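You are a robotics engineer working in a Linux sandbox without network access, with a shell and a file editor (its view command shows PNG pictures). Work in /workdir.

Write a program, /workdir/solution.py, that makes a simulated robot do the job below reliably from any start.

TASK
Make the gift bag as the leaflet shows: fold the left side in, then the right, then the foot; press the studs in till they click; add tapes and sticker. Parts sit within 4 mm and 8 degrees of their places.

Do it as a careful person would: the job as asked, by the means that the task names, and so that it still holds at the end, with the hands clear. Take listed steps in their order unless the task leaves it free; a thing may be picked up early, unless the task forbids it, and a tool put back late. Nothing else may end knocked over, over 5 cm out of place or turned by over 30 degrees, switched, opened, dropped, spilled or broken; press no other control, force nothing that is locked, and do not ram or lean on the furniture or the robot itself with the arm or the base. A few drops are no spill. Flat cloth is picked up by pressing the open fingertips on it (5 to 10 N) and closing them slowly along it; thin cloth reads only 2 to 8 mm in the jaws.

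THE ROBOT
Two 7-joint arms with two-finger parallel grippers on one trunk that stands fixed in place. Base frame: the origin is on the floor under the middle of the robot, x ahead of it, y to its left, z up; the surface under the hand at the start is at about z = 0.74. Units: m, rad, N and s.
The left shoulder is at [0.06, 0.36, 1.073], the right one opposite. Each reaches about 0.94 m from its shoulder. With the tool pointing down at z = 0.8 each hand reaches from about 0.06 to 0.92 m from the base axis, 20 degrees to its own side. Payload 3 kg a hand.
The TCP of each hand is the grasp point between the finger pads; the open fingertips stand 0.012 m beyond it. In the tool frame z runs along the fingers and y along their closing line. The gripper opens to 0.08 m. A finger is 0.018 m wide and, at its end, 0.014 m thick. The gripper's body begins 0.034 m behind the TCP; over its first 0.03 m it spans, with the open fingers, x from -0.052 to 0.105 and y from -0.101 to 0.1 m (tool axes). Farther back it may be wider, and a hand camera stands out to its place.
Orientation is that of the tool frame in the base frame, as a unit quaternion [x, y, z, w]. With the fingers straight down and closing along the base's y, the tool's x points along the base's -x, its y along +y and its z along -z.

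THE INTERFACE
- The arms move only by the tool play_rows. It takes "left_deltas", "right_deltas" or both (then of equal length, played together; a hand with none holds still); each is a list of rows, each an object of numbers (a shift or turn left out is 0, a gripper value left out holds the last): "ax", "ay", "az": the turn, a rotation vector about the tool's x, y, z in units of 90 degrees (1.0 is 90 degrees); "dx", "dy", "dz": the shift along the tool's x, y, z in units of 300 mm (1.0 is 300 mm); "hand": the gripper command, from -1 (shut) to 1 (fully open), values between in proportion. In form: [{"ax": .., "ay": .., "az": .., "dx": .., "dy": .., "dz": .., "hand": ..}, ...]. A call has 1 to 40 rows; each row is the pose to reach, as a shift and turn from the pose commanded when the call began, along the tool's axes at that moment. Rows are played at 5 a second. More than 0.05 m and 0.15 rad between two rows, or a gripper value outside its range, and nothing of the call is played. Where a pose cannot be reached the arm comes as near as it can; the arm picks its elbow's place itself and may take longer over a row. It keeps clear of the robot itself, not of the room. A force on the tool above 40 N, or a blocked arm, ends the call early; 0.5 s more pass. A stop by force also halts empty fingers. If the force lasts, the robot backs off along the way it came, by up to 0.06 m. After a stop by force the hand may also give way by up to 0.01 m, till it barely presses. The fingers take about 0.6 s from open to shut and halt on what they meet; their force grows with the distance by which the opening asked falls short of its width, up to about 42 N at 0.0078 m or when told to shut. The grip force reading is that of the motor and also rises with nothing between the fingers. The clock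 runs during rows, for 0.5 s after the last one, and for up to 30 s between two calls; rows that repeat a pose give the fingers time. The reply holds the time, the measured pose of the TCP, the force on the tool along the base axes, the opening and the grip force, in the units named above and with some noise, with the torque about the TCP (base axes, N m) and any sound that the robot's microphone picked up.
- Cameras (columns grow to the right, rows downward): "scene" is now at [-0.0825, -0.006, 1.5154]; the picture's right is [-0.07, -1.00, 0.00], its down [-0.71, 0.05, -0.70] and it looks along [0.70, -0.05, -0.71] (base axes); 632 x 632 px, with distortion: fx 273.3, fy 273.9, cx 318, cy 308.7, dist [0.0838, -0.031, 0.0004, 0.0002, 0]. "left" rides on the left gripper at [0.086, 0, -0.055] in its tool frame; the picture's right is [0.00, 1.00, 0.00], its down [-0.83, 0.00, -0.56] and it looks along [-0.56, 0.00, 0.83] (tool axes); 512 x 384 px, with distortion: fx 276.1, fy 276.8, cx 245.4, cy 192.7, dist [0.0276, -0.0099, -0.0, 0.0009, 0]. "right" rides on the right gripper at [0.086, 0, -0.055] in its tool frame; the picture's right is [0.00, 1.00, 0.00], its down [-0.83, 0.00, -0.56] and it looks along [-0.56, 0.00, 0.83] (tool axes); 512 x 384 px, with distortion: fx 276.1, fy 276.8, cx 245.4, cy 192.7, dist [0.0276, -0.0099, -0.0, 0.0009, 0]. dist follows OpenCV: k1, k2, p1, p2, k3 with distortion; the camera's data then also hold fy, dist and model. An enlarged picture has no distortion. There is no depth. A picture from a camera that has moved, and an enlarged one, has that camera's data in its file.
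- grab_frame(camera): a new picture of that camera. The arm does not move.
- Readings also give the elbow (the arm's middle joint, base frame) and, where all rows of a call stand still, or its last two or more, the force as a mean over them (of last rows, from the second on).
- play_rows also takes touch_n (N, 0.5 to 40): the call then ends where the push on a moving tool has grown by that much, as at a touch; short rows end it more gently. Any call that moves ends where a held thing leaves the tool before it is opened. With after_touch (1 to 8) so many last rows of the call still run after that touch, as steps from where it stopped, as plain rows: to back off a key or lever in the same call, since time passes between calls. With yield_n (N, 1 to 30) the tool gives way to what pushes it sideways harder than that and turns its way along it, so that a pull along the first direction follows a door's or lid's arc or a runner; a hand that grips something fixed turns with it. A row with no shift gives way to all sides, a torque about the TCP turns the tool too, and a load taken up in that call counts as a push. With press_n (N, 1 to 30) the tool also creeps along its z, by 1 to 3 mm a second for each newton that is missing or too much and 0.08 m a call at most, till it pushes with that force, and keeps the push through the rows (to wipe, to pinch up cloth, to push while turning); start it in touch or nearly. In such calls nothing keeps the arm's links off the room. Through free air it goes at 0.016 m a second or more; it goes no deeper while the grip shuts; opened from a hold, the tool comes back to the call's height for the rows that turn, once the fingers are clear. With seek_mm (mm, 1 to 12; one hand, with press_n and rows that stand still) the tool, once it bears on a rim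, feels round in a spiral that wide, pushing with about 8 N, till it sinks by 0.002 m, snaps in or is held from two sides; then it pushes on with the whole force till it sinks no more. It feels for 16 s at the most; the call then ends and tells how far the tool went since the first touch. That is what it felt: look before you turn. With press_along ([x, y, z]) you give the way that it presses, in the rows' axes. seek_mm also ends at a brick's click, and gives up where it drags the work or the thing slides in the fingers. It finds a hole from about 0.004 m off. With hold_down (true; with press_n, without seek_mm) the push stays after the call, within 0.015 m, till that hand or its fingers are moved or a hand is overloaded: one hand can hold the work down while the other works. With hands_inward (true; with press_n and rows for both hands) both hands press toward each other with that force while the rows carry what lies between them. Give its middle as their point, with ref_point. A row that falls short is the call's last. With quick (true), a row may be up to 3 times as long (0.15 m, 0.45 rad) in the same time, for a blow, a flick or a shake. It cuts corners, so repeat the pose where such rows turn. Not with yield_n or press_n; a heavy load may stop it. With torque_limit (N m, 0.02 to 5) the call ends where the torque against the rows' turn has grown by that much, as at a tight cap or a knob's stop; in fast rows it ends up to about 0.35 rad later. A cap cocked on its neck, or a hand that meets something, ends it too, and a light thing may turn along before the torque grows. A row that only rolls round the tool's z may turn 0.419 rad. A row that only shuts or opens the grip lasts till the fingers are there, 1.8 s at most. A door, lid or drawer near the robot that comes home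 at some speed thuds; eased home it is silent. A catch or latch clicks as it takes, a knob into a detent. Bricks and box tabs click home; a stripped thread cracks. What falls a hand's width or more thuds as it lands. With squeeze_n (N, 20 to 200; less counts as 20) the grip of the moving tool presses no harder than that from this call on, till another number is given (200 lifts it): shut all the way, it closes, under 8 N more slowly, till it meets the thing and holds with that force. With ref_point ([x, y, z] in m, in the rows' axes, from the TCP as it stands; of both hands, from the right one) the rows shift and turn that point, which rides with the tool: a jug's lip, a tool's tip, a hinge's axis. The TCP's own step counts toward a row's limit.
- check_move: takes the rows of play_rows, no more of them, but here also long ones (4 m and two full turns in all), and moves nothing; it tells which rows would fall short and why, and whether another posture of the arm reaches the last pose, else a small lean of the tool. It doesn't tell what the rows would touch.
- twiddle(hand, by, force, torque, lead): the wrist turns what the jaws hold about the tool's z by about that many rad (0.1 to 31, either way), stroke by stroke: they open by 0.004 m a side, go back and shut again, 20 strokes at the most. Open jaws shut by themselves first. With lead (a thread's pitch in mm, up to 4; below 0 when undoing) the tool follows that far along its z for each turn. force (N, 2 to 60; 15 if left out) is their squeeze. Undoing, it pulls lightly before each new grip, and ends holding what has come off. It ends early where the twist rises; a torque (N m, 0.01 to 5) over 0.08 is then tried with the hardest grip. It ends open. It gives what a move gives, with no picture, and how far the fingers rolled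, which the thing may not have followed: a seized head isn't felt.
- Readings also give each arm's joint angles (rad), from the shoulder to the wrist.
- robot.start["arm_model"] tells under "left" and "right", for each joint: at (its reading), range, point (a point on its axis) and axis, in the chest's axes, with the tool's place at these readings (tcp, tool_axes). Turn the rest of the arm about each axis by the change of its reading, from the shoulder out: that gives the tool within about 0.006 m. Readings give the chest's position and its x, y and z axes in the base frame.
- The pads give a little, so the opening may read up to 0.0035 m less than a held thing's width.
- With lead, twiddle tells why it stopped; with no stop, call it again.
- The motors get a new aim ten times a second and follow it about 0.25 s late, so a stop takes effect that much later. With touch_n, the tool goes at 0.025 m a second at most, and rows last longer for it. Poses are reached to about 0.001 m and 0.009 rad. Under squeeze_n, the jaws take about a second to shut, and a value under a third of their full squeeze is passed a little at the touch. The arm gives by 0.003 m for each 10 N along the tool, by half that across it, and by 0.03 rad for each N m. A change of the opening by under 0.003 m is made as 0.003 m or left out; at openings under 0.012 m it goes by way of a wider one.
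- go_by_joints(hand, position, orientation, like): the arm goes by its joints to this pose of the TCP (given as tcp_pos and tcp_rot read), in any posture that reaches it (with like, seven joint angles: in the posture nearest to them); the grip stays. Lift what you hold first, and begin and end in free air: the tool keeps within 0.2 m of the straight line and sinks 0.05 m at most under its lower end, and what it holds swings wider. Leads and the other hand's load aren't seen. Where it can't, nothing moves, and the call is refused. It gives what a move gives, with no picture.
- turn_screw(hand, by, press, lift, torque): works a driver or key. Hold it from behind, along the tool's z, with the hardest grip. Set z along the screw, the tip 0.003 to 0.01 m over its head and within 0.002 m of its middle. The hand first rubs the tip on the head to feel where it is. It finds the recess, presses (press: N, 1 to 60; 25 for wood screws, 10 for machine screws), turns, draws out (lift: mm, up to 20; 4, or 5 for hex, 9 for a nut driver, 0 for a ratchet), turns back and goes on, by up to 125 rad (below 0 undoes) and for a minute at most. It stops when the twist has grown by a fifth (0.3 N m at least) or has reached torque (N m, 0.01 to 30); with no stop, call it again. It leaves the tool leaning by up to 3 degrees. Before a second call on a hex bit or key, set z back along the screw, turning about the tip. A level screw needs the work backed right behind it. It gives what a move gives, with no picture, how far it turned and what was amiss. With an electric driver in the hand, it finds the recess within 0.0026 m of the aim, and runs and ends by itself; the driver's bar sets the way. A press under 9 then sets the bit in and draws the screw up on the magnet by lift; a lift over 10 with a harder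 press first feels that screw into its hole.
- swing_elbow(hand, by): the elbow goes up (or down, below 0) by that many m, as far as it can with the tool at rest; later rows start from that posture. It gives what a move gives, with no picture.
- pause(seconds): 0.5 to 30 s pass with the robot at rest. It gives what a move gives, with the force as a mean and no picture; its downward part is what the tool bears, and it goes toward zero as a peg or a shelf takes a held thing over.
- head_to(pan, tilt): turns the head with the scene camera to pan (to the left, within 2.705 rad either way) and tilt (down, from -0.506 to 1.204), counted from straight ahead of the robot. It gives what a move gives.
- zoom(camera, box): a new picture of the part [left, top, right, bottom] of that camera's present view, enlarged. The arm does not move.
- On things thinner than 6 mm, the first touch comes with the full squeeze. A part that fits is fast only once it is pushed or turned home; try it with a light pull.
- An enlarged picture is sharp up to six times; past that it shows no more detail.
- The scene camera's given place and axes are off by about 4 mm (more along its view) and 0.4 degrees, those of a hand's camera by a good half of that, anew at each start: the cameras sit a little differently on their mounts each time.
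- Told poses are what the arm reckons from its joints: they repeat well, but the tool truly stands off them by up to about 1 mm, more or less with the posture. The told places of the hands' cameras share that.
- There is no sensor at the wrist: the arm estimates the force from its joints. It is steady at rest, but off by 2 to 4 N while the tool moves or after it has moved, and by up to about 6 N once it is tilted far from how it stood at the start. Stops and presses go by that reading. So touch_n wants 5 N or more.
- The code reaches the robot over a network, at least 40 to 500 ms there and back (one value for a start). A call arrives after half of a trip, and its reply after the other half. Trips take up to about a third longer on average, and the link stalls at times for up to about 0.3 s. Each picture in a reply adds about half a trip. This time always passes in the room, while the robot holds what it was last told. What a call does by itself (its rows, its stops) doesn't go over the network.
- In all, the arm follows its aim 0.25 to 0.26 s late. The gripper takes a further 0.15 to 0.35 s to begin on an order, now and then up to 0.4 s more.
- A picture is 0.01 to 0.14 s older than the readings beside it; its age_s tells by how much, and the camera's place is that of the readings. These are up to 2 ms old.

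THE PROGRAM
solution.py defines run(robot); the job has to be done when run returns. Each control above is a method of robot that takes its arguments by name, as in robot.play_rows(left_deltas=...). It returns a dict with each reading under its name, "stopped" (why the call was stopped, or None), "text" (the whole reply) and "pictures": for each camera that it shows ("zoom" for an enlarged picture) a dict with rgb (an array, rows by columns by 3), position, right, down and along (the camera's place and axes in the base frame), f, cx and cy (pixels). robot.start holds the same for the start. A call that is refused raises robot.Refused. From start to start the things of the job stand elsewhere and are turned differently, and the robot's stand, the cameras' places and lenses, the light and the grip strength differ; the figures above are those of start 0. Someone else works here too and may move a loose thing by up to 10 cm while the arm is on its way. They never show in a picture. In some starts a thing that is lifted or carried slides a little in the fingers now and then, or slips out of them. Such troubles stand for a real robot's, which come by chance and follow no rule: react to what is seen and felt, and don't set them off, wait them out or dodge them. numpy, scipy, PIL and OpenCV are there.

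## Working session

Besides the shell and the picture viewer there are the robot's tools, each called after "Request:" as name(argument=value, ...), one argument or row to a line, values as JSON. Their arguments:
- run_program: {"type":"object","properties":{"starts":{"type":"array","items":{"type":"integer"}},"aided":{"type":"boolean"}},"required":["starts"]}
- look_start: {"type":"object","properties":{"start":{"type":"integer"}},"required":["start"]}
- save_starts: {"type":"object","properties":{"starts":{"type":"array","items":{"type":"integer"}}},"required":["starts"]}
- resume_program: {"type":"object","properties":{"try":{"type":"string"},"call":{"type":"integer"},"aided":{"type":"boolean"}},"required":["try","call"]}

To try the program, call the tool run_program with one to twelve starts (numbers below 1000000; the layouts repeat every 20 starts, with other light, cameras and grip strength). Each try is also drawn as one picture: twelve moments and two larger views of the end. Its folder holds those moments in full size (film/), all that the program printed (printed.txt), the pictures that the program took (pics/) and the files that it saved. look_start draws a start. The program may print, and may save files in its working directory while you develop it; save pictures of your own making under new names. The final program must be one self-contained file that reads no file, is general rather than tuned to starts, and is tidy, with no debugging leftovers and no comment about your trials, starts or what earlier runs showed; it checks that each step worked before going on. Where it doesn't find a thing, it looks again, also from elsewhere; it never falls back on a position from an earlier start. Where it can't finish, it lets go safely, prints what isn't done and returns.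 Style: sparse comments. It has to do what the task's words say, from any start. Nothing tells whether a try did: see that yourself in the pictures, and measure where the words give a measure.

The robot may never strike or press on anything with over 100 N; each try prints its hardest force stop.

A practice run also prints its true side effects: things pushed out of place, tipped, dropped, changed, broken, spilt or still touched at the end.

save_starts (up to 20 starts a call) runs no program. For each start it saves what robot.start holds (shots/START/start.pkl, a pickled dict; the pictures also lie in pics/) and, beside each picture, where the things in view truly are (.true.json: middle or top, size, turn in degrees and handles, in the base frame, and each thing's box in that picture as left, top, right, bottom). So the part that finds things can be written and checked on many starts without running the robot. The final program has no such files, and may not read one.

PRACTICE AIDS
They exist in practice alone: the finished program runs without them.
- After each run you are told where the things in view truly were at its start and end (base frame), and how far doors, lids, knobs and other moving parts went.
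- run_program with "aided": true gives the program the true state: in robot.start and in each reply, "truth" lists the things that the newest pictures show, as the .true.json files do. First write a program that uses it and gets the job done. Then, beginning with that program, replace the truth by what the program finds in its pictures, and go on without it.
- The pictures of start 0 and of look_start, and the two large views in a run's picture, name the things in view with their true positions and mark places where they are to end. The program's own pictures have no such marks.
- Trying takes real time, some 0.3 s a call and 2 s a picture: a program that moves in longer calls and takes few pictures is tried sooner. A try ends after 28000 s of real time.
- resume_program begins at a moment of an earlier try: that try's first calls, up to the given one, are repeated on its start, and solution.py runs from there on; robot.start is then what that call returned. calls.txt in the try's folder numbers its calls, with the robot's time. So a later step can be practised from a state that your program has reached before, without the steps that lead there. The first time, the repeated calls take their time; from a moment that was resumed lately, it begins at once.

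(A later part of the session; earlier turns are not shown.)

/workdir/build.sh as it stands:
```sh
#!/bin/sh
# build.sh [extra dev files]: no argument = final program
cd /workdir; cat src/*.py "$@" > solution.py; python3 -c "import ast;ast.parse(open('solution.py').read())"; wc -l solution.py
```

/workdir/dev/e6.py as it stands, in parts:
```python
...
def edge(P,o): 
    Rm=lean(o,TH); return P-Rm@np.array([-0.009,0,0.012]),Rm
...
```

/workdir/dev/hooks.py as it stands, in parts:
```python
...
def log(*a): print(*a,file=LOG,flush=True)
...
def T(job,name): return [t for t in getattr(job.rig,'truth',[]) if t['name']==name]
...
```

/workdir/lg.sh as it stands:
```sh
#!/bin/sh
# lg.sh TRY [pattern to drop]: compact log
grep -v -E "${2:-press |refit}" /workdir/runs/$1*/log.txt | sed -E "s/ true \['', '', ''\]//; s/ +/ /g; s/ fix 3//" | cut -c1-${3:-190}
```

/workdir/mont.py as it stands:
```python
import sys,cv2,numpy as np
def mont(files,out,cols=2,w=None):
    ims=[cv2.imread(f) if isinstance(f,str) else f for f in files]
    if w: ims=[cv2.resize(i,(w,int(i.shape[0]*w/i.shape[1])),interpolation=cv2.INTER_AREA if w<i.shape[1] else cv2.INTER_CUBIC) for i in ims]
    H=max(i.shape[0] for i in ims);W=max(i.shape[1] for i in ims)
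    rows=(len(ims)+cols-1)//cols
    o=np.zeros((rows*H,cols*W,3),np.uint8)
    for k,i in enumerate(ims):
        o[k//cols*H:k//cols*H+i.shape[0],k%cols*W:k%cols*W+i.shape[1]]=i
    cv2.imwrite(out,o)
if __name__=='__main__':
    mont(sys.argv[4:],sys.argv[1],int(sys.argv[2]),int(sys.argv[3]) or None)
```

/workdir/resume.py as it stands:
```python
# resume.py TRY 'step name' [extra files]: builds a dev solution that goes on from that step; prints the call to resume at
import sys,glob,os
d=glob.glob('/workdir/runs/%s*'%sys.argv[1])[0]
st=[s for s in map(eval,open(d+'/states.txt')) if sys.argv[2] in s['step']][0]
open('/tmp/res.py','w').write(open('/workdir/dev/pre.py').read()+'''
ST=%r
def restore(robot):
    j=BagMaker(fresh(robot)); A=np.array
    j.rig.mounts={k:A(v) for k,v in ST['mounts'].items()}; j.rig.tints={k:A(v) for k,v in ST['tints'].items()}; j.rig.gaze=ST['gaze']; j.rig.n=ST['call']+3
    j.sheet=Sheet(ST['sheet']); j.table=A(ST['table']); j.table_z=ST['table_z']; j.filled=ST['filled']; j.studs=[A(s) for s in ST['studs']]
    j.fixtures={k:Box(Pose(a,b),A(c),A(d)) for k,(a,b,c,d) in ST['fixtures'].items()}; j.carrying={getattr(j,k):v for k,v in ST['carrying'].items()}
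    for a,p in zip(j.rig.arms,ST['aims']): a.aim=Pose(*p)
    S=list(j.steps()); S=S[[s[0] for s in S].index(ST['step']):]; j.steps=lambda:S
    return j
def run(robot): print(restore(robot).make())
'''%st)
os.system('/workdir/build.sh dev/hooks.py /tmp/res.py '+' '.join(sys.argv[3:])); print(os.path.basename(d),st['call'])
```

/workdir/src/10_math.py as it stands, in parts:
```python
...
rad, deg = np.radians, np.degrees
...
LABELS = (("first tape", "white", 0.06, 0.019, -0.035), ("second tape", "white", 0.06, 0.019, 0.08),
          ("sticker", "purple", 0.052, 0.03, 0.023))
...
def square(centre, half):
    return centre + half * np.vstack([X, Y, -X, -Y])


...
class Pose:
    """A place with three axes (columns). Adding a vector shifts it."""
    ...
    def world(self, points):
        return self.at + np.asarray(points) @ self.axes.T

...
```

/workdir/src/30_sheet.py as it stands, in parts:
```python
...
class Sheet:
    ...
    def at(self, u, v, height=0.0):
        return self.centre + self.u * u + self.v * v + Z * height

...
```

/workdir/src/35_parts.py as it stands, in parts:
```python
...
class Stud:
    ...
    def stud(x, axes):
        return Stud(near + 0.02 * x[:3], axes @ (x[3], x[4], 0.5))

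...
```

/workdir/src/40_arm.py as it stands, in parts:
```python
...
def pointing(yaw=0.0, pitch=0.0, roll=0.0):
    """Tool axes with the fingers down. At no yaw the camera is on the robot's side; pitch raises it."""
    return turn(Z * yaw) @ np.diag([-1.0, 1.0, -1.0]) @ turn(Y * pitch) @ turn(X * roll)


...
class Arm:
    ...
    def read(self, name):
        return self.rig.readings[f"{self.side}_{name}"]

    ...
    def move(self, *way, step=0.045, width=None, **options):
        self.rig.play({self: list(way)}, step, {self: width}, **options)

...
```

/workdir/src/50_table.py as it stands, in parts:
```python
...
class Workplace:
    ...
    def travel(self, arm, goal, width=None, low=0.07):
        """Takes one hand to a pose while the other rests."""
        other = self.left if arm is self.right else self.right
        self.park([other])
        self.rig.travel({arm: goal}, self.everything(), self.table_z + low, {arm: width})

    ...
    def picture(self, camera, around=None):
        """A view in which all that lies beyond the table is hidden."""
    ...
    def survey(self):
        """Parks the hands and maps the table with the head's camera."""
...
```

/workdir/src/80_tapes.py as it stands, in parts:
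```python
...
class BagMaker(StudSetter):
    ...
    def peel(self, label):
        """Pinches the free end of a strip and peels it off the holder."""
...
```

```bash
cd /workdir; ./lg.sh 075_start54 "press |refit" 170 | head -24; echo; ./lg.sh 075_start59 "refit" 170 | head -64
```

```text
 0 0 >attempt finding the sheet
 5 4 survey S(0.633 0.011 -91) err [-1.6 -1.3 0. ] 0.0 ang [19. 18. 30.] studs [[582, 277], [526, 272], [751, 143]]
 19 29 calibrate S(0.635 0.012 -91) err [-0.4 0.3 0.4] 0.1 ang [20. 19. 32.] true ['19.6', '19.7', '32.0'] mounts {'left': [0.15, 0.29, -0.94, -0.78, -1.06, 2.62], 'right
 19 29 >attempt folding the left side
 22 33 survey S(0.634 0.012 -91) err [-0.8 0.1 0.3] 0.0 ang [20. 20. 32.] studs [[583, 278], [528, 273], [751, 144]]
 22 33 >fold 0
 26 42 examine at [735. 141.6 764.6] tilt 17 az -91 misfit 0.43 [5, 21] err [-0. 0.1 -0.3] true tilt 19 others [(160, 0.4), (20, 0.4), (70, 0.5)]
 26 42 grasp_plan yaw 89 pitch 12 room 0.003
 32 53 pick w 0.0119
 37 62 set_aside [740. 360. 749.7] pitch 29
 40 65 survey S(0.651 0.231 -96) err [ 9.7 5.2 -10.7] -6.1 ang [17. 17. 31.] true ['15.9', '', '32.0'] studs [[784, 373]]
 48 85 >recover 
 51 90 survey S(0.651 0.232 -96) err [ 9.9 5.6 -10.7] -6.1 ang [17. 17. 31.] true ['15.9', '', '32.0'] studs [[784, 373]]
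 53 90 survey S(0.651 0.232 -96) err [ 9.8 5.5 -10.7] -6.1 ang [17. 17. 31.] true ['15.9', '', '32.0'] studs [[784, 373]]
 53 90 >fold 0
 61 111 >recover 
 65 117 survey S(0.651 0.232 -96) err [ 9.8 5.7 -10.7] -6.1 ang [17. 17. 31.] true ['15.9', '', '32.0'] studs [[784, 373]]
 67 117 survey S(0.651 0.232 -96) err [ 9.8 5.5 -10.7] -6.0 ang [17. 17. 31.] true ['15.9', '', '32.0'] studs [[784, 373]]
 67 117 >fold 0
 75 139 >recover 
 78 144 survey S(0.651 0.231 -96) err [ 9.8 5.4 -10.7] -6.1 ang [17. 17. 31.] true ['15.9', '', '32.0'] studs [[784, 373]]
 80 144 survey S(0.651 0.232 -96) err [ 9.8 5.5 -10.7] -6.1 ang [17. 17. 31.] true ['15.9', '', '32.0'] studs [[784, 373]]
 80 144 >fold 0
 88 165 >recover 

 0 0 >attempt finding the sheet
 5 5 survey S(0.512 -0.183 -81) err [-10. 3.1 -0. ] 0.4 ang [23. 19. 37.] true ['', '19.6', '32.0'] studs [[570, 5], [512, -113]]
 19 33 calibrate S(0.522 -0.186 -81) err [ 0.1 -0.1 -0.7] 0.4 ang [20. 20. 32.] true ['19.6', '19.6', '32.0'] mounts {'left': [0.1, -1.66, 3.62, -1.33, -1.97, -1.42], 'ri
 19 33 >attempt folding the left side
 22 37 survey S(0.522 -0.186 -81) err [-0.2 -0. -0.7] 0.4 ang [20. 20. 33.] true ['', '19.6', '32.0'] studs [[578, 4], [520, -114]]
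 22 37 free_shift [0. 0. 0.] cost 0.000 room 0.031
 22 37 free_shift [-40. 90. 0.] cost 0.098 room 0.002
 26 48 examine at [ 520.8 -113.5 746.2] tilt 180 az -180 misfit 0.06 [93, 89] err [-0.2 0.5 0.2] true tilt 180 others [(0, 0.1), (180, 0.1), (170, 0.4)]
 26 48 grasp_plan yaw -75 pitch 0 room 0.005
 32 55 pick w 0.0125
 ! 35 [] stopped in row 3 (left hand): the force on the tool passed its limit at 44 N (the readings are from after the stop); the commanded pose is now the measured one
 35 65 >recover 
 ! 39 [] stopped in row 3 (left hand): the force on the tool passed its limit at 44 N (the readings are from after the stop); the commanded pose is now the measured one
 43 76 survey S(0.522 -0.186 -81) err [-0.2 -0. -0.7] 0.4 ang [19. 20. 33.] true ['', '19.6', '32.0'] studs [[577, 5]]
 43 76 free_shift [0. 0. 0.] cost 0.000 room 0.025
 43 76 free_shift [-50. 90. 0.] cost 0.103 room -0.001
 ! 44 ['heard: thud, thud'] None
 47 86 examine at [578.5 7.9 749.1] tilt 0 az 0 misfit 0.47 [4, 18] err [-0.5 0.9 0.1] true tilt 0 others [(180, 0.4), (0, 0.5), (10, 0.5)]
 47 86 grasp_plan yaw -75 pitch -24 room 0.008
 53 94 pick w 0.0122
 58 104 set_aside [600. 260. 748.6] pitch -24
 61 107 survey S(0.522 -0.186 -81) err [-0.2 -0. -0.8] 0.4 ang [19. 20. 33.] true ['', '19.6', '32.0'] studs [[602, 258]]
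 61 107 free_shift [0. 0. 0.] cost 0.000 room 0.023
 69 124 survey S(0.534 -0.181 -89) err [ 0.2 -0.1 -0.8] 0.0 ang [19. 20. 33.] true ['', '19.6', ''] studs [[602, 258]]
 69 124 >fold 0
 69 124 free_shift [ 0. 10. 0.] cost 0.010 room 0.019
 77 136 press right want 14 load 15.5 depth 5.2 sunk -0.7
 87 152 press left want 25 load 26.2 depth 13.2 sunk 0.4
 95 163 survey S(0.537 -0.182 -89) err [ 0.6 0.1 -0.8] -0.2 ang [177. 19. 31.] true ['', '19.6', ''] studs [[602, 258], [544, -54]]
 95 163 >attempt folding the right side
 97 163 survey S(0.536 -0.182 -89) err [ 0.5 0. -0.8] -0.1 ang [177. 19. 31.] true ['', '19.6', ''] studs [[602, 258], [544, -54]]
 97 163 >fold 1
 97 163 free_shift [-80. 50. 0.] cost 0.334 room -0.010
 97 163 free_shift [-20. 100. 0.] cost 0.102 room -0.010
 97 163 free_shift [-20. 100. 0.] cost 0.102 room -0.010
 97 163 free_shift [-80. 50. 0.] cost 0.334 room -0.010
 101 178 examine at [545.8 -52.5 746.9] tilt 97 az -88 misfit 0.07 [31, 12] err [-0.2 0.5 0.1] true tilt 92 others [(100, 0.1), (20, 0.7), (70, 0.7)]
 101 178 grasp_plan yaw -88 pitch 0 room 0.055
 107 185 pick w 0.0122
 112 196 set_aside [540. 260. 746.8] pitch 0
 115 199 survey S(0.537 -0.182 -89) err [ 0.6 0. -0.8] -0.2 ang [175. 19. 31.] true ['', '19.6', ''] studs [[538, 255], [602, 258]]
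 115 199 free_shift [-40. 90. 0.] cost 0.098 room -0.010
 115 199 free_shift [-40. 90. 0.] cost 0.098 room -0.010
 115 199 >drag [-40. 90. 0.]
 122 212 press right want 15 load 15.0 depth 4.9 sunk -0.5
 127 220 survey S(0.493 -0.086 -89) err [ 0.6 -0.2 -0.8] -0.1 ang [174. 20. 32.] true ['', '19.6', ''] studs [[538, 254], [602, 258]]
 127 220 free_shift [0. 0. 0.] cost 0.000 room 0.027
 135 232 press left want 14 load 13.2 depth 5.2 sunk -0.0
 143 246 press right want 25 load 27.2 depth 8.1 sunk -1.3
 152 257 survey S(0.494 -0.086 -89) err [ 1.1 -0.2 -0.8] 0.1 ang [176. 175. 31.] studs [[538, 255], [602, 258]]
 152 257 >attempt folding the foot
 154 257 survey S(0.494 -0.086 -89) err [ 1.1 -0.1 -0.8] 0.1 ang [176. 174. 31.] studs [[538, 255], [602, 258]]
 154 257 >fold 2
 154 257 free_shift [0. 0. 0.] cost 0.000 room 0.045
 162 274 press right want 14 load 15.8 depth 3.7 sunk -0.9
 170 286 press left want 25 load 25.4 depth 9.5 sunk -0.8
 178 299 survey S(0.496 -0.087 -89) err [ 3.2 -1.1 -0.8] 0.4 ang [176. 180. 70.] studs [[538, 255], [602, 258]]
 182 309 >attempt setting stud 1
 182 309 free_shift [0. 0. 0.] cost 0.000 room 0.044
 186 317 examine at [540.1 258. 747.4] tilt 95 az -2 misfit 0.07 [16, 31] err [-0.9 1.1 0.6] true tilt 92 others [(100, 0.1), (20, 0.7), (70, 0.7)]
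 186 317 grasp_plan yaw -182 pitch 0 room 0.016
 192 327 pick w 0.0122
 197 343 set_aside [540. 260. 747.6] pitch 60
 199 347 >recover 
```

```bash
cd /workdir && ./lg.sh 075_start59 "refit|free_shift" 170 | sed -n '46,75p'; ls runs/075_start59/film; sed -n '32,40p' runs/075_start59/calls.txt | cut -c1-200; echo; ./lg.sh 075_start53 "free_shift" 230 | sed -n '/setting stud 1/,$p' | head -52
```

```text
 186 317 grasp_plan yaw -182 pitch 0 room 0.016
 192 327 pick w 0.0122
 197 343 set_aside [540. 260. 747.6] pitch 60
 199 347 >recover 
 202 350 survey S(0.495 -0.087 -89) err [ 2.1 -1. -0.7] 0.5 ang [180. 180. 164.] studs [[602, 258]]
 206 358 examine at [601.9 261.2 749.5] tilt 0 az 0 misfit 0.48 [4, 8] err [-1.1 1.2 0.5] true tilt 0 others [(180, 0.4), (0, 0.5), (170, 0.5)]
 206 358 grasp_plan yaw 0 pitch 0 room 0.020
 212 367 pick w 0.0122
 ! 218 ['heard: snap'] None
 219 378 push_home True
 221 381 >attempt setting stud 2
 225 387 survey S(0.495 -0.087 -88) err [ 2.2 -0.8 -0.7] -0.3 ang [180. 180. 164.] studs []
 253 459 >recover 
 256 464 survey S(0.495 -0.087 -88) err [ 2.1 -0.8 -0.7] -0.4 ang [180. 180. 165.] studs []
 258 464 survey S(0.495 -0.087 -88) err [ 2.2 -0.9 -0.7] -0.4 ang [180. 180. 165.] studs []
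 288 539 >recover 
 291 544 survey S(0.495 -0.087 -88) err [ 2.3 -0.8 -0.7] -0.3 ang [180. 180. 165.] studs []
 293 544 survey S(0.495 -0.087 -88) err [ 2.2 -0.8 -0.7] -0.3 ang [180. 180. 165.] studs []
 321 618 >recover 
 324 622 survey S(0.495 -0.087 -88) err [ 2.2 -0.8 -0.7] -0.3 ang [180. 180. 165.] studs []
 326 622 survey S(0.495 -0.087 -88) err [ 2.2 -0.9 -0.7] -0.3 ang [180. 180. 165.] studs []
 354 696 >recover 
 357 701 survey S(0.495 -0.087 -88) err [ 2.2 -0.8 -0.7] -0.4 ang [180. 180. 165.] studs []
 359 701 survey S(0.495 -0.087 -88) err [ 2.2 -0.8 -0.7] -0.3 ang [180. 180. 165.] studs []
 387 775 >recover 
 390 779 survey S(0.495 -0.087 -88) err [ 2.3 -0.8 -0.7] -0.3 ang [180. 180. 166.] studs []
 390 779 >attempt parking
00_0s.png
01_33s.png
02_55s.png
03_94s.png
04_138s.png
05_194s.png
06_242s.png
07_336s.png
08_471s.png
09_622s.png
10_694s.png
11_782s.png
32 55.1 s play_rows
33 62.0 s play_rows
34 63.4 s play_rows
35 64.6 s play_rows
36 66.3 s play_rows
37 68.0 s play_rows
38 69.3 s play_rows
39 70.6 s play_rows
40 74.7 s play_rows

 112 181 >attempt setting stud 1
 116 188 examine at [594.4 -87.7 750.2] tilt 0 az 0 misfit 0.49 [3, 9] err [0.4 1.3 1.2] true tilt 0 others [(180, 0.4), (0, 0.5), (180, 0.5)]
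 116 188 grasp_plan yaw 0 pitch 0 room 0.011
 122 197 pick w 0.0126
 124 199 refit S(0.454 -0.065 -97) err [2.5 0.4 0.3] 0.6 ang [179. 179. 165.] true ['179.3', '179.4', '166.5']
 ! 128 ['heard: snap'] None
 129 206 push_home True
 131 208 >attempt setting stud 2
 135 214 examine at [ 588.3 -130.1 749.9] tilt 0 az 0 misfit 0.49 [8, 9] err [0.3 0.9 0.9] true tilt 0 others [(180, 0.4), (0, 0.5), (10, 0.5)]
 135 214 grasp_plan yaw 0 pitch 0 room 0.036
 141 223 pick w 0.0126
 143 225 refit S(0.455 -0.066 -98) err [ 2.6 -0.1 0.3] -0.2 ang [179. 179. 164.] true ['179.6', '179.7', '179.6']
 ! 147 ['heard: snap'] None
 148 232 push_home True
 150 235 >attempt setting stud 3
 154 240 examine at [444.4 171.4 750.9] tilt 0 az 0 misfit 0.56 [18, 7] err [-0.6 1.4 1.9] true tilt 0 others [(180, 0.5), (0, 0.6), (170, 0.6)]
 154 240 grasp_plan yaw 45 pitch 0 room -0.001
 ! 159 [] stopped in row 1 (left hand): the force on the tool passed its limit at 54 N (the readings are from after the stop); the commanded pose is now the measured one
 159 249 >recover 
 164 256 survey S(0.456 -0.066 -97) err [2.2 0.3 0.3] -0.3 ang [180. 180. 164.] studs [[453, 177]]
 169 265 examine at [444.6 171.2 750.6] tilt 0 az 0 misfit 0.55 [12, 11] err [-0.4 1.2 1.6] true tilt 0 others [(180, 0.5), (0, 0.6), (170, 0.6)]
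 169 265 grasp_plan yaw 60 pitch 0 room 0.000
 175 275 pick w 0.0125
 177 278 refit S(0.454 -0.065 -97) err [0.1 1.1 0.3] 0.1 ang [180. 179. 165.] true ['179.6', '179.7', '179.6']
 ! 182 ['heard: snap'] None
 183 286 push_home True
 185 289 >attempt taking the first tape
 187 293 survey S(0.456 -0.067 -97) err [1.8 0.2 0.3] -0.2 ang [180. 180. 165.] studs []
 198 312 peel w 0.0191
 198 312 >attempt laying the first tape
 198 312 >lay 
 200 314 refit S(0.454 -0.067 -97) err [0.3 0.4 0.3] -0.3 ang [180. 180. 166.] true ['179.6', '179.7', '179.6']
 204 320 landing_miss 2 [0. 0.] bag[ 0. -1. -2.] [-2. 1. 31.] 180/110 | 
 207 322 landing_miss 3 [0. 0.] bag[ 0. -1. -2.] [-6. 0. 23.] 180/117 | 
 215 330 press right want 7 load 5.5 depth 2.2 sunk 1.6
ST p5 bag[ 0. -1. -2.] [-16. -0. 16.] 181/113 | gap bag[ 0. -1. -2.] [-17. -0. 23.] 180/127 | pres bag[ 0. -1. -2.] [-14. 0. 17.] 179/145 | open bag[ 0. -1. -2.] [-25. -0. 12.] 180/161 | up bag[-1. -1. -2.] [-28. -1. 4.] 180/177 |
 220 337 >attempt smoothing the first tape
 222 339 label_error seen [-28. -36.4] 1.4 true [(array([-27.9, -35.7, 4. ]), 180.0)]
 226 352 >attempt taking the second tape
 229 357 survey S(0.475 -0.283 -87) err [ 8.8 -0.8 -9.7] -178.7 ang [180. 180. 166.] true ['179.6', '179.7', '179.6'] studs []
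 229 357 >drag [ 0. 30. 0.]
 231 361 refit S(0.471 -0.285 -85) err [ 5. -2.8 -9.7] -177.5 ang [180. 180. 168.] true ['179.6', '179.7', '179.6']
 233 365 press right want 15 load 22.9 depth 3.0 sunk -5.3
 237 371 survey S(0.475 -0.250 -87) err [ 9. -1.1 -9.7] -178.7 ang [180. 180. 167.] true ['179.6', '179.7', '179.6'] studs []
 241 378 >recover 
 243 382 survey S(0.475 -0.250 -87) err [ 9. -1.1 -9.7] -178.6 ang [180. 180. 167.] true ['179.6', '179.7', '179.6'] studs []
 244 382 survey S(0.475 -0.250 -87) err [ 9.1 -1.2 -9.7] -178.7 ang [180. 180. 167.] true ['179.6', '179.7', '179.6'] studs []
 248 391 >recover 
 250 395 survey S(0.475 -0.250 -87) err [ 9. -1.2 -9.7] -178.6 ang [180. 180. 167.] true ['179.6', '179.7', '179.6'] studs []
 251 395 survey S(0.475 -0.250 -87) err [ 9. -1.1 -9.7] -178.6 ang [180. 180. 166.] true ['179.6', '179.7', '179.6'] studs []
 255 404 >recover 
 257 408 survey S(0.475 -0.250 -87) err [ 9.2 -1.1 -9.7] -178.8 ang [180. 180. 166.] true ['179.6', '179.7', '179.6'] studs []
```

View /workdir/runs/075_start53/film.png

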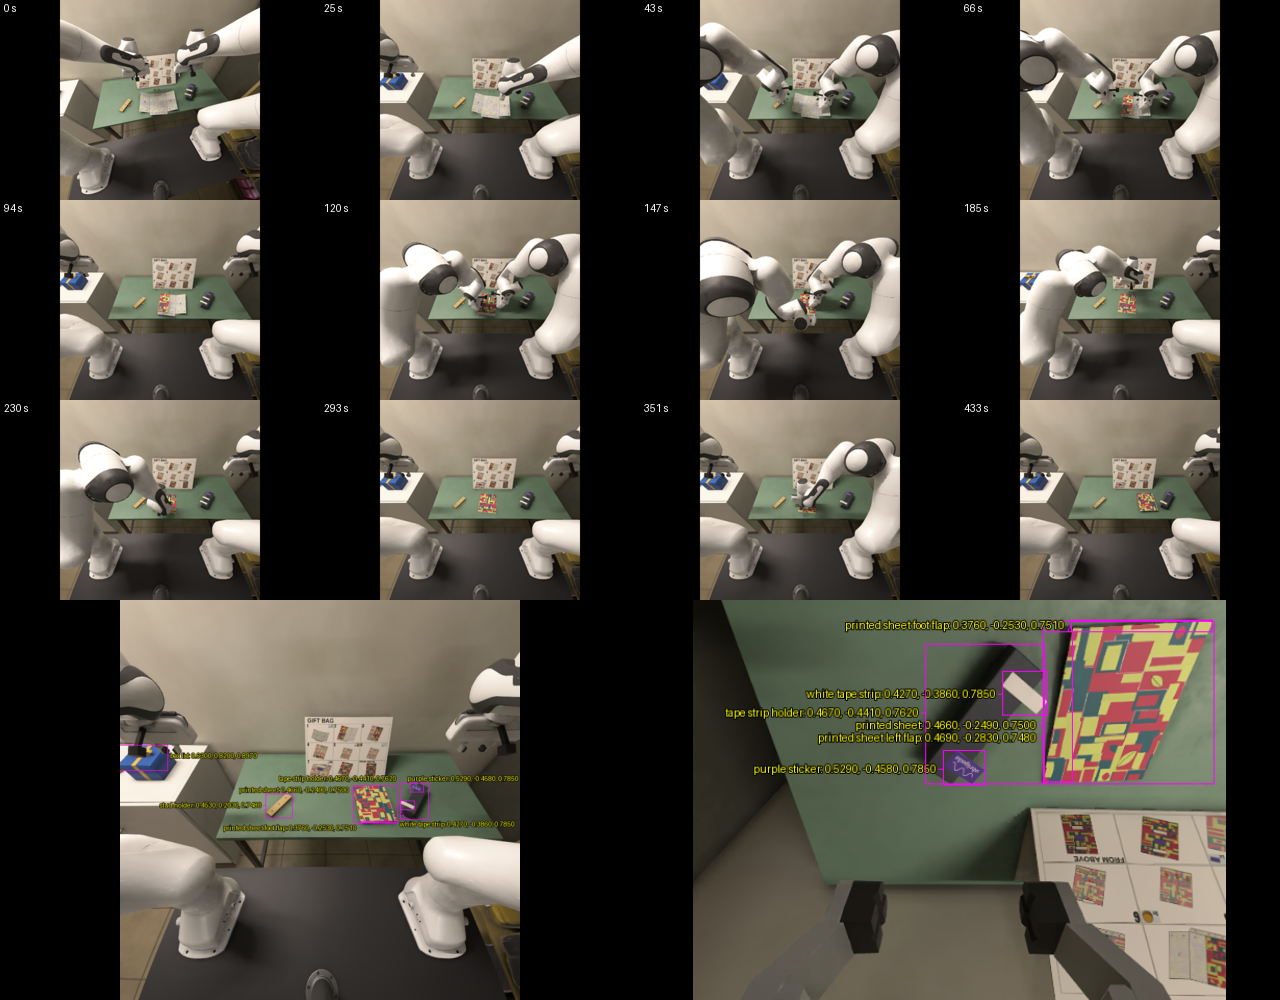

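```bash
cd /workdir && ls runs/075_start53/pics/*.png | sed 's/.*\///' | tr '\n' ' ' | cut -c300-1200; sed -n '186,204p' runs/075_start53/calls.txt | tr '\n' ';'
```

```text
ft.png 073_zoom.png 074_zoom.png 077_left.png 078_right.png 084_right.png 101_zoom.png 102_zoom.png 103_zoom.png 104_zoom.png 107_right.png 108_left.png 114_left.png 130_zoom.png 131_zoom.png 134_left.png 136_left.png 139_zoom.png 141_zoom.png 143_left.png 150_left.png 160_zoom.png 162_zoom.png 165_left.png 171_left.png 181_zoom.png 183_zoom.png 186_left.png 194_zoom.png 197_zoom.png 200_zoom.png 202_left.png 209_left.png 220_zoom.png 222_right.png 234_right.png 236_right.png 238_zoom.png 239_right.png 241_zoom.png 242_right.png 244_right.png 246_right.png 251_right.png 253_right.png 255_right.png 257_right.png 265_zoom.png 267_right.png 274_zoom.png 276_right.png 278_right.png 280_zoom.png 281_zoom.png 283_right.png 286_right.png 288_zoom.png 289_zoom.png 291_right.png 293_right.png 295_zoom.png 296_zoom.png 299_right.png 301_right.png 303_zoom.png 304_zoom.png 306_right.png 308_right.pn
186 293.2 s play_rows;187 293.4 s zoom;188 296.9 s play_rows;189 297.1 s grab_frame;190 299.1 s play_rows;191 300.5 s play_rows;192 301.6 s play_rows;193 303.0 s play_rows;194 304.3 s play_rows;195 305.8 s play_rows;196 307.1 s play_rows;197 308.0 s play_rows;198 311.5 s play_rows;199 314.4 s play_rows;200 314.6 s grab_frame;201 316.6 s play_rows;202 316.8 s grab_frame;203 319.6 s play_rows;204 319.7 s zoom;
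```

```bash
cd /workdir && P=runs/075_start53/pics; python3 mont.py /tmp/a.png 4 400 $P/222_right.png $P/234_right.png $P/236_right.png $P/238_zoom.png; grep -h "peel" runs/075*/log.txt runs/068*/log.txt | tr -s ' ' | tr '\n' ';'; cat runs/075_start53/calls.txt | head -2; ls runs/075_start53
```

```text
 233 359 peel w 0.0000; 276 421 peel w 0.0000; 319 486 peel w 0.0000; 223 436 peel w 0.0003; 270 518 peel w 0.0000; 315 600 peel w 0.0001; 198 312 peel w 0.0191; 202 396 peel w 0.0002; 243 472 peel w 0.0002; 285 551 peel w 0.0001; 320 537 peel w 0.0004; 371 623 peel w 0.0000; 414 692 peel w 0.0000; 196 335 peel w 0.0000; 234 399 peel w 0.0000; 274 467 peel w 0.0000;1 3.7 s play_rows
2 5.0 s head_to
calls.txt
film
film.png
log.txt
pics
printed.txt
solution.py
states.txt
```

View /tmp/a.png

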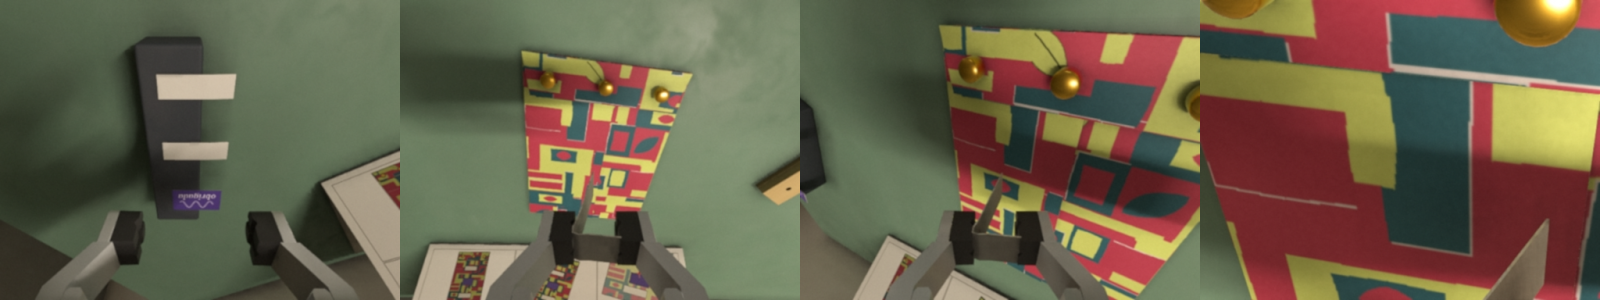

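```bash
cd /workdir
cat dev/pre.py; cat > solution.py <<'E'
def run(robot):
    s=robot.start
    for k in ('left_tcp_pos','left_tcp_rot','left_contact_force','left_wrist_torque','left_elbow','left_joint angles'): print(k,s.get(k))
    robot.head_to(pan=0.45,tilt=0.8)
    robot.zoom(camera='scene',box=[170,170,450,450])
E
```

```text
# ---- dev: make a resumed start look like a fresh one
def fresh(robot):
    if len(robot.start.get('pictures',{}))<3:
        s=dict(robot.start)
        if 'left_tcp_pos' not in s: s=dict(robot.pause(seconds=0.5))
        s['pictures']={c:robot.grab_frame(camera=c)['pictures'][c] for c in('left','right','scene')}
        robot.start=s
    return robot
```

Request:
resume_program(
  try="075_start59",
  call=35,
  aided=true,
)

```text
start 59: the program ran to its end; ended at 67 s after 2 calls; force stops 1, the hardest at 44 N; side effects: press stud is still touched; picture: runs/076_start59/film.png
truly, at the start (base frame, m): printed sheet middle [0.522, -0.186, 0.74], turned -81.0 degrees; white tape strip middle [0.537, -0.45, 0.785], turned -66.0 degrees; white tape strip middle [0.592, -0.425, 0.785], turned -66.0 degrees; purple sticker middle [0.65, -0.396, 0.786], turned -66.0 degrees; gold press stud middle [0.521, -0.114, 0.748], turned -52.0 degrees; gold press stud middle [0.579, 0.007, 0.747], turned 65.0 degrees; printed sheet left flap middle [0.503, -0.064, 0.756], turned to 19.6 degrees (shut 180.0, open 0.0); stud holder middle [0.518, 0.19, 0.748], turned -90.0 degrees; tape strip holder middle [0.605, -0.441, 0.762], turned -66.0 degrees; printed sheet right flap middle [0.543, -0.308, 0.756], turned to 19.6 degrees (shut 180.0, open 0.0); printed sheet foot flap middle [0.396, -0.207, 0.751], turned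 to 32.0 degrees (shut 180.0, open 0.0); leaflet middle [0.777, -0.127, 0.873], turned -91.0 degrees
truly, at the end (base frame, m): printed sheet middle [0.522, -0.186, 0.74], turned -81.0 degrees; white tape strip middle [0.537, -0.45, 0.785], turned -66.0 degrees; white tape strip middle [0.592, -0.425, 0.785], turned -66.0 degrees; purple sticker middle [0.65, -0.396, 0.786], turned -66.0 degrees; gold press stud middle [0.522, 0.259, 0.762], turned 134.0 degrees; gold press stud middle [0.579, 0.007, 0.747], turned 65.0 degrees; stud holder middle [0.518, 0.19, 0.748], turned -90.0 degrees; printed sheet left flap middle [0.503, -0.064, 0.755], turned to 17.9 degrees (shut 180.0, open 0.0); tape strip holder middle [0.605, -0.441, 0.762], turned -66.0 degrees; printed sheet right flap middle [0.543, -0.308, 0.756], turned to 19.6 degrees (shut 180.0, open 0.0); printed sheet foot flap middle [0.396, -0.207, 0.751], turned to 32.0 degrees (shut 180.0, open 0.0)
truly, parts that move: printed sheet left flap turns from 180 (shut) to 0 (open) degrees: 19.6 at the start, 17.9 to 19.6 on the way, 17.9 at the end; printed sheet right flap turns from 180 (shut) to 0 (open) degrees: 19.6 at the start, 19.6 to 19.6 on the way, 19.6 at the end; printed sheet foot flap turns from 180 (shut) to 0 (open) degrees: 32 at the start, 32 to 32 on the way, 32 at the end
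left_tcp_pos [0.5217, 0.2651, 0.7668]
left_tcp_rot [0.6, -0.597, 0.377, 0.377]
left_contact_force [-1.9, -4.6, 1.5]
left_wrist_torque [0.37, 0.27, 0.29]
left_elbow [0.316, 0.352, 1.275]
left_joint angles [0.106, 0.653, -0.232, 2.222, 1.414, 1.297, 0.281]
```

```bash
cd /workdir && cat > fx.py <<'E'
import sys,glob,numpy as np
for d in sorted(glob.glob('runs/%s*'%sys.argv[1])):
    try: S=[eval(l) for l in open(d+'/states.txt')]
    except Exception: continue
    for s in S[:1]+S[3:4]:
        print(d[5:],{k[:4]:(np.round(v[0][:2],3).tolist(),round(float(np.degrees(np.arctan2(v[1][1][0],v[1][0][0]))))) for k,v in s['fixtures'].items()})
E
python3 fx.py 075; python3 mont.py /tmp/a.png 2 632 $(ls runs/075_start59/pics/*zoom.png | head -1) runs/076_start59/pics/$(ls runs/076_start59/pics | grep zoom.png | tail -1)
```

```text
075_start47 {'leaf': ([0.588, 0.016], -90), 'stud': ([0.416, 0.296], -90), 'tape': ([0.478, -0.254], -94)}
075_start47 {'leaf': ([0.588, 0.01], -90), 'stud': ([0.42, 0.29], -90), 'tape': ([0.476, -0.26], -94)}
075_start49 {'leaf': ([0.578, 0.036], -85), 'stud': ([0.41, 0.292], -90), 'tape': ([0.51, -0.356], -103)}
075_start49 {'leaf': ([0.584, 0.036], -87), 'stud': ([0.418, 0.29], -90), 'tape': ([0.51, -0.354], -103)}
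075_start53 {'leaf': ([0.638, -0.128], -91), 'stud': ([0.452, 0.2], -127), 'tape': ([0.47, -0.444], -126)}
075_start53 {'leaf': ([0.636, -0.128], -92), 'stud': ([0.452, 0.202], -127), 'tape': ([0.472, -0.444], -126)}
075_start54 {'leaf': ([0.832, -0.01], -92), 'stud': ([0.668, 0.29], -90), 'tape': ([0.618, -0.33], -95)}
075_start56 {'leaf': ([0.596, -0.006], -91), 'stud': ([0.424, 0.25], -90), 'tape': ([0.398, -0.256], -88)}
075_start56 {'leaf': ([0.59, -0.012], -91), 'stud': ([0.418, 0.24], -90), 'tape': ([0.396, -0.262], -88)}
075_start59 {'leaf': ([0.674, -0.126], -91), 'stud': ([0.514, 0.188], -90), 'tape': ([0.602, -0.438], -70)}
075_start59 {'leaf': ([0.684, -0.128], -91), 'stud': ([0.52, 0.19], -90), 'tape': ([0.6, -0.438], -66)}
```

View /tmp/a.png

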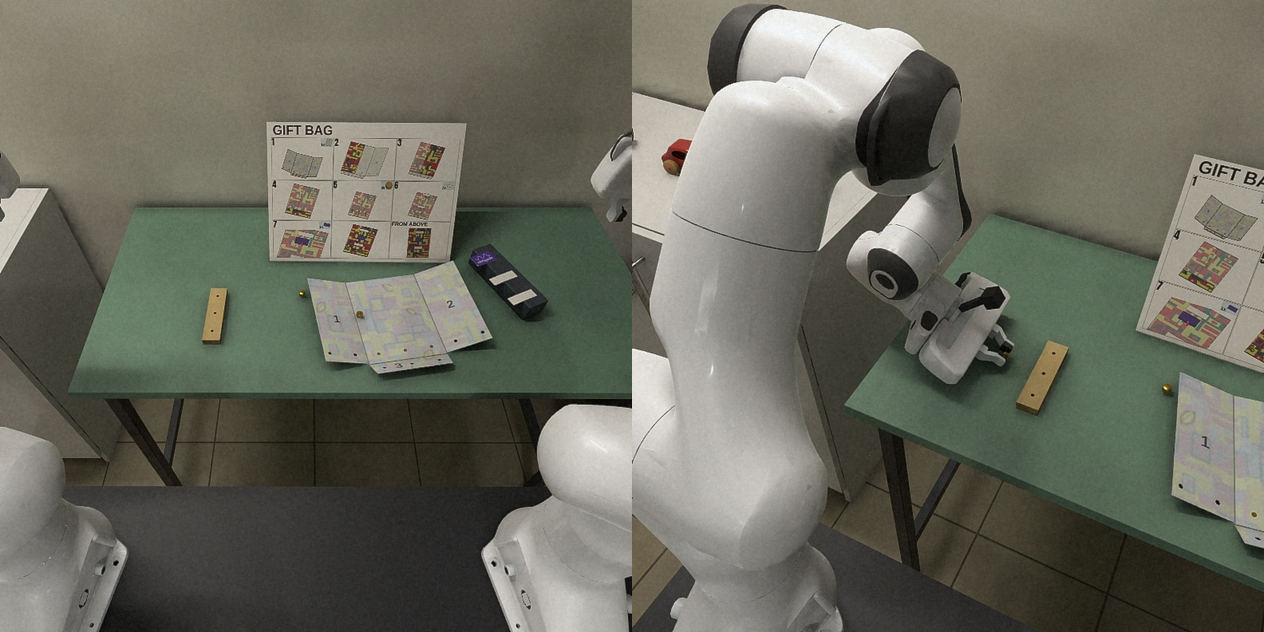

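```bash
cd /workdir && cat > /tmp/x.py <<'E'
def run(robot):
    j=BagMaker(robot); j.survey(); a=j.left
    for yaw,spot in ((90,(0.52,0.28)),(-60,(0.45,0.33))):
        for p in ((40,50,55,60,65,70) if yaw==90 else (-20,-28,-36,-45)):
            pose=Pose((*spot,0.74),pointing(rad(yaw),rad(p)))
            j.travel(a,pose+Z*0.055,0.012,low=0.05); f0=a.load
            try: a.move(pose+Z*0.004,step=0.003,touch_n=7)
            except Trouble: pass
            log('P yaw',yaw,'pitch',p,'tcp z %.1f'%((a.pose.at[2]-0.74)*1e3),'fingers %.1f'%(12*np.cos(rad(p))+9*abs(np.sin(rad(p)))),'load %.1f'%(a.load-f0),a.read('wrist_torque'),np.round(a.read('joint angles'),2).tolist())
            a.move(pose+Z*0.055)
E
./build.sh dev/hooks.py /tmp/x.py
```

```text
1669 solution.py
```

Request:
run_program(
  starts=[59],
  aided=true,
)

```text
start 59: the program ran to its end; ended at 71 s after 35 calls; force stops 1, the hardest at 40 N; side effects: none; picture: runs/077_start59/film.png
truly, at the start (base frame, m): printed sheet middle [0.522, -0.186, 0.74], turned -81.0 degrees; white tape strip middle [0.537, -0.45, 0.785], turned -66.0 degrees; white tape strip middle [0.592, -0.425, 0.785], turned -66.0 degrees; purple sticker middle [0.65, -0.396, 0.786], turned -66.0 degrees; gold press stud middle [0.521, -0.114, 0.748], turned -52.0 degrees; gold press stud middle [0.579, 0.007, 0.747], turned 65.0 degrees; printed sheet left flap middle [0.503, -0.064, 0.756], turned to 19.6 degrees (shut 180.0, open 0.0); stud holder middle [0.518, 0.19, 0.748], turned -90.0 degrees; tape strip holder middle [0.605, -0.441, 0.762], turned -66.0 degrees; printed sheet right flap middle [0.543, -0.308, 0.756], turned to 19.6 degrees (shut 180.0, open 0.0); printed sheet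 foot flap middle [0.396, -0.207, 0.751], turned to 32.0 degrees (shut 180.0, open 0.0); leaflet middle [0.777, -0.127, 0.873], turned -91.0 degrees
truly, at the end (base frame, m): printed sheet middle [0.522, -0.186, 0.74], turned -81.0 degrees; white tape strip middle [0.537, -0.45, 0.785], turned -66.0 degrees; white tape strip middle [0.592, -0.425, 0.785], turned -66.0 degrees; purple sticker middle [0.65, -0.396, 0.786], turned -66.0 degrees; gold press stud middle [0.521, -0.114, 0.748], turned -52.0 degrees; gold press stud middle [0.579, 0.007, 0.747], turned 65.0 degrees; stud holder middle [0.518, 0.19, 0.748], turned -90.0 degrees; tape strip holder middle [0.605, -0.441, 0.762], turned -66.0 degrees; printed sheet left flap middle [0.503, -0.064, 0.756], turned to 19.6 degrees (shut 180.0, open 0.0); printed sheet right flap middle [0.543, -0.308, 0.756], turned to 19.6 degrees (shut 180.0, open 0.0); printed sheet foot flap middle [0.396, -0.207, 0.751], turned to 32.0 degrees (shut 180.0, open 0.0)
truly, parts that move: printed sheet left flap turns from 180 (shut) to 0 (open) degrees: 19.6 at the start, 19.6 to 19.6 on the way, 19.6 at the end; printed sheet right flap turns from 180 (shut) to 0 (open) degrees: 19.6 at the start, 19.6 to 19.6 on the way, 19.6 at the end; printed sheet foot flap turns from 180 (shut) to 0 (open) degrees: 32 at the start, 32 to 32 on the way, 32 at the end
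```

```bash
cd /workdir && grep -E "^P|!" runs/077*/log.txt | cut -c1-190
```

```text
   ! 7 [] stopped in row 16 (left hand): the force on the tool changed by as much as was asked; the commanded pose now lies on the row's line, as far along as the tool got
P yaw 90 pitch 40 tcp z 14.4 fingers 15.0 load -0.4 [0.13, 0.24, 0.16] [0.22, 0.53, -0.2, 2.31, 1.32, 0.83, 0.43]
   ! 10 [] stopped in row 16 (left hand): the force on the tool changed by as much as was asked; the commanded pose now lies on the row's line, as far along as the tool got
P yaw 90 pitch 50 tcp z 14.1 fingers 14.6 load 3.1 [0.18, 0.34, 0.07] [0.12, 0.58, -0.18, 2.27, 1.35, 1.02, 0.35]
   ! 13 [] stopped in row 15 (left hand): the force on the tool changed by as much as was asked; the commanded pose now lies on the row's line, as far along as the tool got
P yaw 90 pitch 55 tcp z 15.5 fingers 14.3 load 1.7 [0.16, 0.27, 0.29] [0.08, 0.6, -0.17, 2.26, 1.35, 1.08, 0.32]
   ! 16 [] stopped in row 13 (left hand): the force on the tool changed by as much as was asked; the commanded pose now lies on the row's line, as far along as the tool got
P yaw 90 pitch 60 tcp z 22.0 fingers 13.8 load 1.3 [0.15, 0.29, 0.09] [0.02, 0.62, -0.15, 2.24, 1.35, 1.18, 0.29]
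   ! 19 [] stopped in row 11 (left hand): the force on the tool changed by as much as was asked; the commanded pose now lies on the row's line, as far along as the tool got
P yaw 90 pitch 65 tcp z 27.5 fingers 13.2 load -0.1 [0.04, 0.44, 0.26] [-0.02, 0.65, -0.14, 2.22, 1.34, 1.27, 0.29]
   ! 22 [] stopped in row 9 (left hand): the force on the tool changed by as much as was asked; the commanded pose now lies on the row's line, as far along as the tool got
P yaw 90 pitch 70 tcp z 33.0 fingers 12.6 load 1.4 [0.04, 0.42, 0.31] [-0.07, 0.67, -0.13, 2.2, 1.34, 1.35, 0.26]
   ! 25 [] stopped in row 15 (left hand): the force on the tool changed by as much as was asked; the commanded pose now lies on the row's line, as far along as the tool got
P yaw -60 pitch -20 tcp z 14.4 fingers 14.4 load 1.8 [0.11, 0.0, 0.2] [-0.85, 0.59, 0.84, 2.73, 0.6, -0.19, -1.78]
   ! 28 [] stopped in row 15 (left hand): the force on the tool passed its limit at 40 N (the readings are from after the stop); the commanded pose is now the measured one
P yaw -60 pitch -28 tcp z 14.7 fingers 14.8 load 3.4 [0.19, 0.0, 0.21] [-1.08, 0.74, 0.96, 2.74, 0.52, -0.22, -1.87]
   ! 31 [] stopped in row 15 (left hand): the force on the tool changed by as much as was asked; the commanded pose now lies on the row's line, as far along as the tool got
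P yaw -60 pitch -36 tcp z 15.8 fingers 15.0 load 3.5 [0.43, 0.29, 0.37] [-1.27, 0.9, 1.01, 2.76, 0.4, -0.25, -1.94]
   ! 34 [] stopped in row 10 (left hand): the force on the tool changed by as much as was asked; the commanded pose now lies on the row's line, as far along as the tool got
P yaw -60 pitch -45 tcp z 32.3 fingers 14.8 load 0.3 [0.03, -0.01, 0.36] [-1.46, 1.0, 1.06, 2.79, 0.3, -0.18, -1.98]
```

```bash
cd /workdir; cat > /tmp/x.py <<'E'
_mv=Arm.move
def mv(s,*a,**k):
    _mv(s,*a,**k)
    if s.side=='right' and k.get('step')==0.01:
        JB[0].rig.picture('right',square(s.pose.world((0,0,0.01)),0.035)); log('W',s.width*1e3,s.read('contact_force'),[(t['centre'],t['tilt']) for t in T(JB[0],'white tape strip')][:2])
Arm.move=mv
JB=[0]
def run(robot):
    j=JB[0]=restore(robot); j.peel(LABELS[0])
E
python3 resume.py 075_start53 'taking the first' /tmp/x.py
```

```text
1688 solution.py
075_start53 185
```

Request:
resume_program(
  try="075_start53",
  call=185,
  aided=true,
)

```text
start 53: the program crashed; ended at 301 s after 9 calls; force stops 1, the hardest at 54 N; side effects: none; picture: runs/078_start53/film.png
truly, at the start (base frame, m): printed sheet middle [0.429, -0.097, 0.74], turned -98.0 degrees; white tape strip middle [0.426, -0.386, 0.785], turned -126.0 degrees; white tape strip middle [0.475, -0.422, 0.785], turned -126.0 degrees; purple sticker middle [0.529, -0.458, 0.786], turned -126.0 degrees; gold press stud middle [0.445, 0.17, 0.747], turned -78.0 degrees; gold press stud middle [0.594, -0.089, 0.747], turned 46.0 degrees; gold press stud middle [0.588, -0.131, 0.747], turned 168.0 degrees; printed sheet left flap middle [0.448, 0.025, 0.756], turned to 19.5 degrees (shut 180.0, open 0.0); tape strip holder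 middle [0.467, -0.441, 0.762], turned -126.0 degrees; printed sheet right flap middle [0.414, -0.22, 0.756], turned to 19.5 degrees (shut 180.0, open 0.0); stud holder middle [0.452, 0.202, 0.748], turned -126.0 degrees; leaflet middle [0.73, -0.129, 0.873], turned -91.0 degrees; printed sheet foot flap middle [0.303, -0.08, 0.751], turned to 32.0 degrees (shut 180.0, open 0.0)
truly, at the end (base frame, m): printed sheet middle [0.454, -0.067, 0.74], turned -97.0 degrees; white tape strip middle [0.426, -0.386, 0.785], turned -126.0 degrees; white tape strip middle [0.475, -0.422, 0.785], turned -126.0 degrees; purple sticker middle [0.529, -0.458, 0.786], turned -126.0 degrees; gold press stud middle [0.358, -0.11, 0.749], turned -145.0 degrees; gold press stud middle [0.365, -0.055, 0.749], turned 40.0 degrees; gold press stud middle [0.372, -0.001, 0.749], turned 160.0 degrees; tape strip holder middle [0.467, -0.441, 0.762], turned -126.0 degrees; printed sheet right flap middle [0.451, -0.101, 0.744], turned to 179.7 degrees (shut 180.0, open 0.0); leaflet middle [0.73, -0.129, 0.873], turned -91.0 degrees; printed sheet foot flap middle [0.364, -0.055, 0.745], turned to 179.6 degrees (shut 180.0, open 0.0); printed sheet left flap middle [0.459, -0.033, 0.742], turned to 179.6 degrees (shut 180.0, open 0.0); stud holder middle [0.453, 0.203, 0.748], turned -126.0 degrees; box lid middle [0.63, 0.82, 0.897], turned -90.0 degrees
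truly, parts that move: printed sheet left flap turns from 180 (shut) to 0 (open) degrees: 19.5 at the start, 19.5 to 180.3 on the way, 179.6 at the end; printed sheet right flap turns from 180 (shut) to 0 (open) degrees: 19.5 at the start, 19.5 to 180.3 on the way, 179.7 at the end; printed sheet foot flap turns from 180 (shut) to 0 (open) degrees: 32 at the start, 32 to 180.3 on the way, 179.6 at the end
Traceback (most recent call last):
  File "solution.py", line 1688, in run
    j=JB[0]=restore(robot); j.peel(LABELS[0])
                            ~~~~~~^^^^^^^^^^^
  File "solution.py", line 1605, in g
    r=f(self,*a,**k)
  File "solution.py", line 1438, in peel
    raise Trouble(f"the {label[0]} isn't where it was")
<run_path>.Trouble: the first tape isn't where it was
```

```bash
cd /workdir && grep -E "^W|!|peel" runs/078*/log.txt | cut -c1-190; python3 mont.py /tmp/a.png 4 380 $(ls runs/078*/pics/*zoom.png | tail -7)
```

```text
(no output)
```

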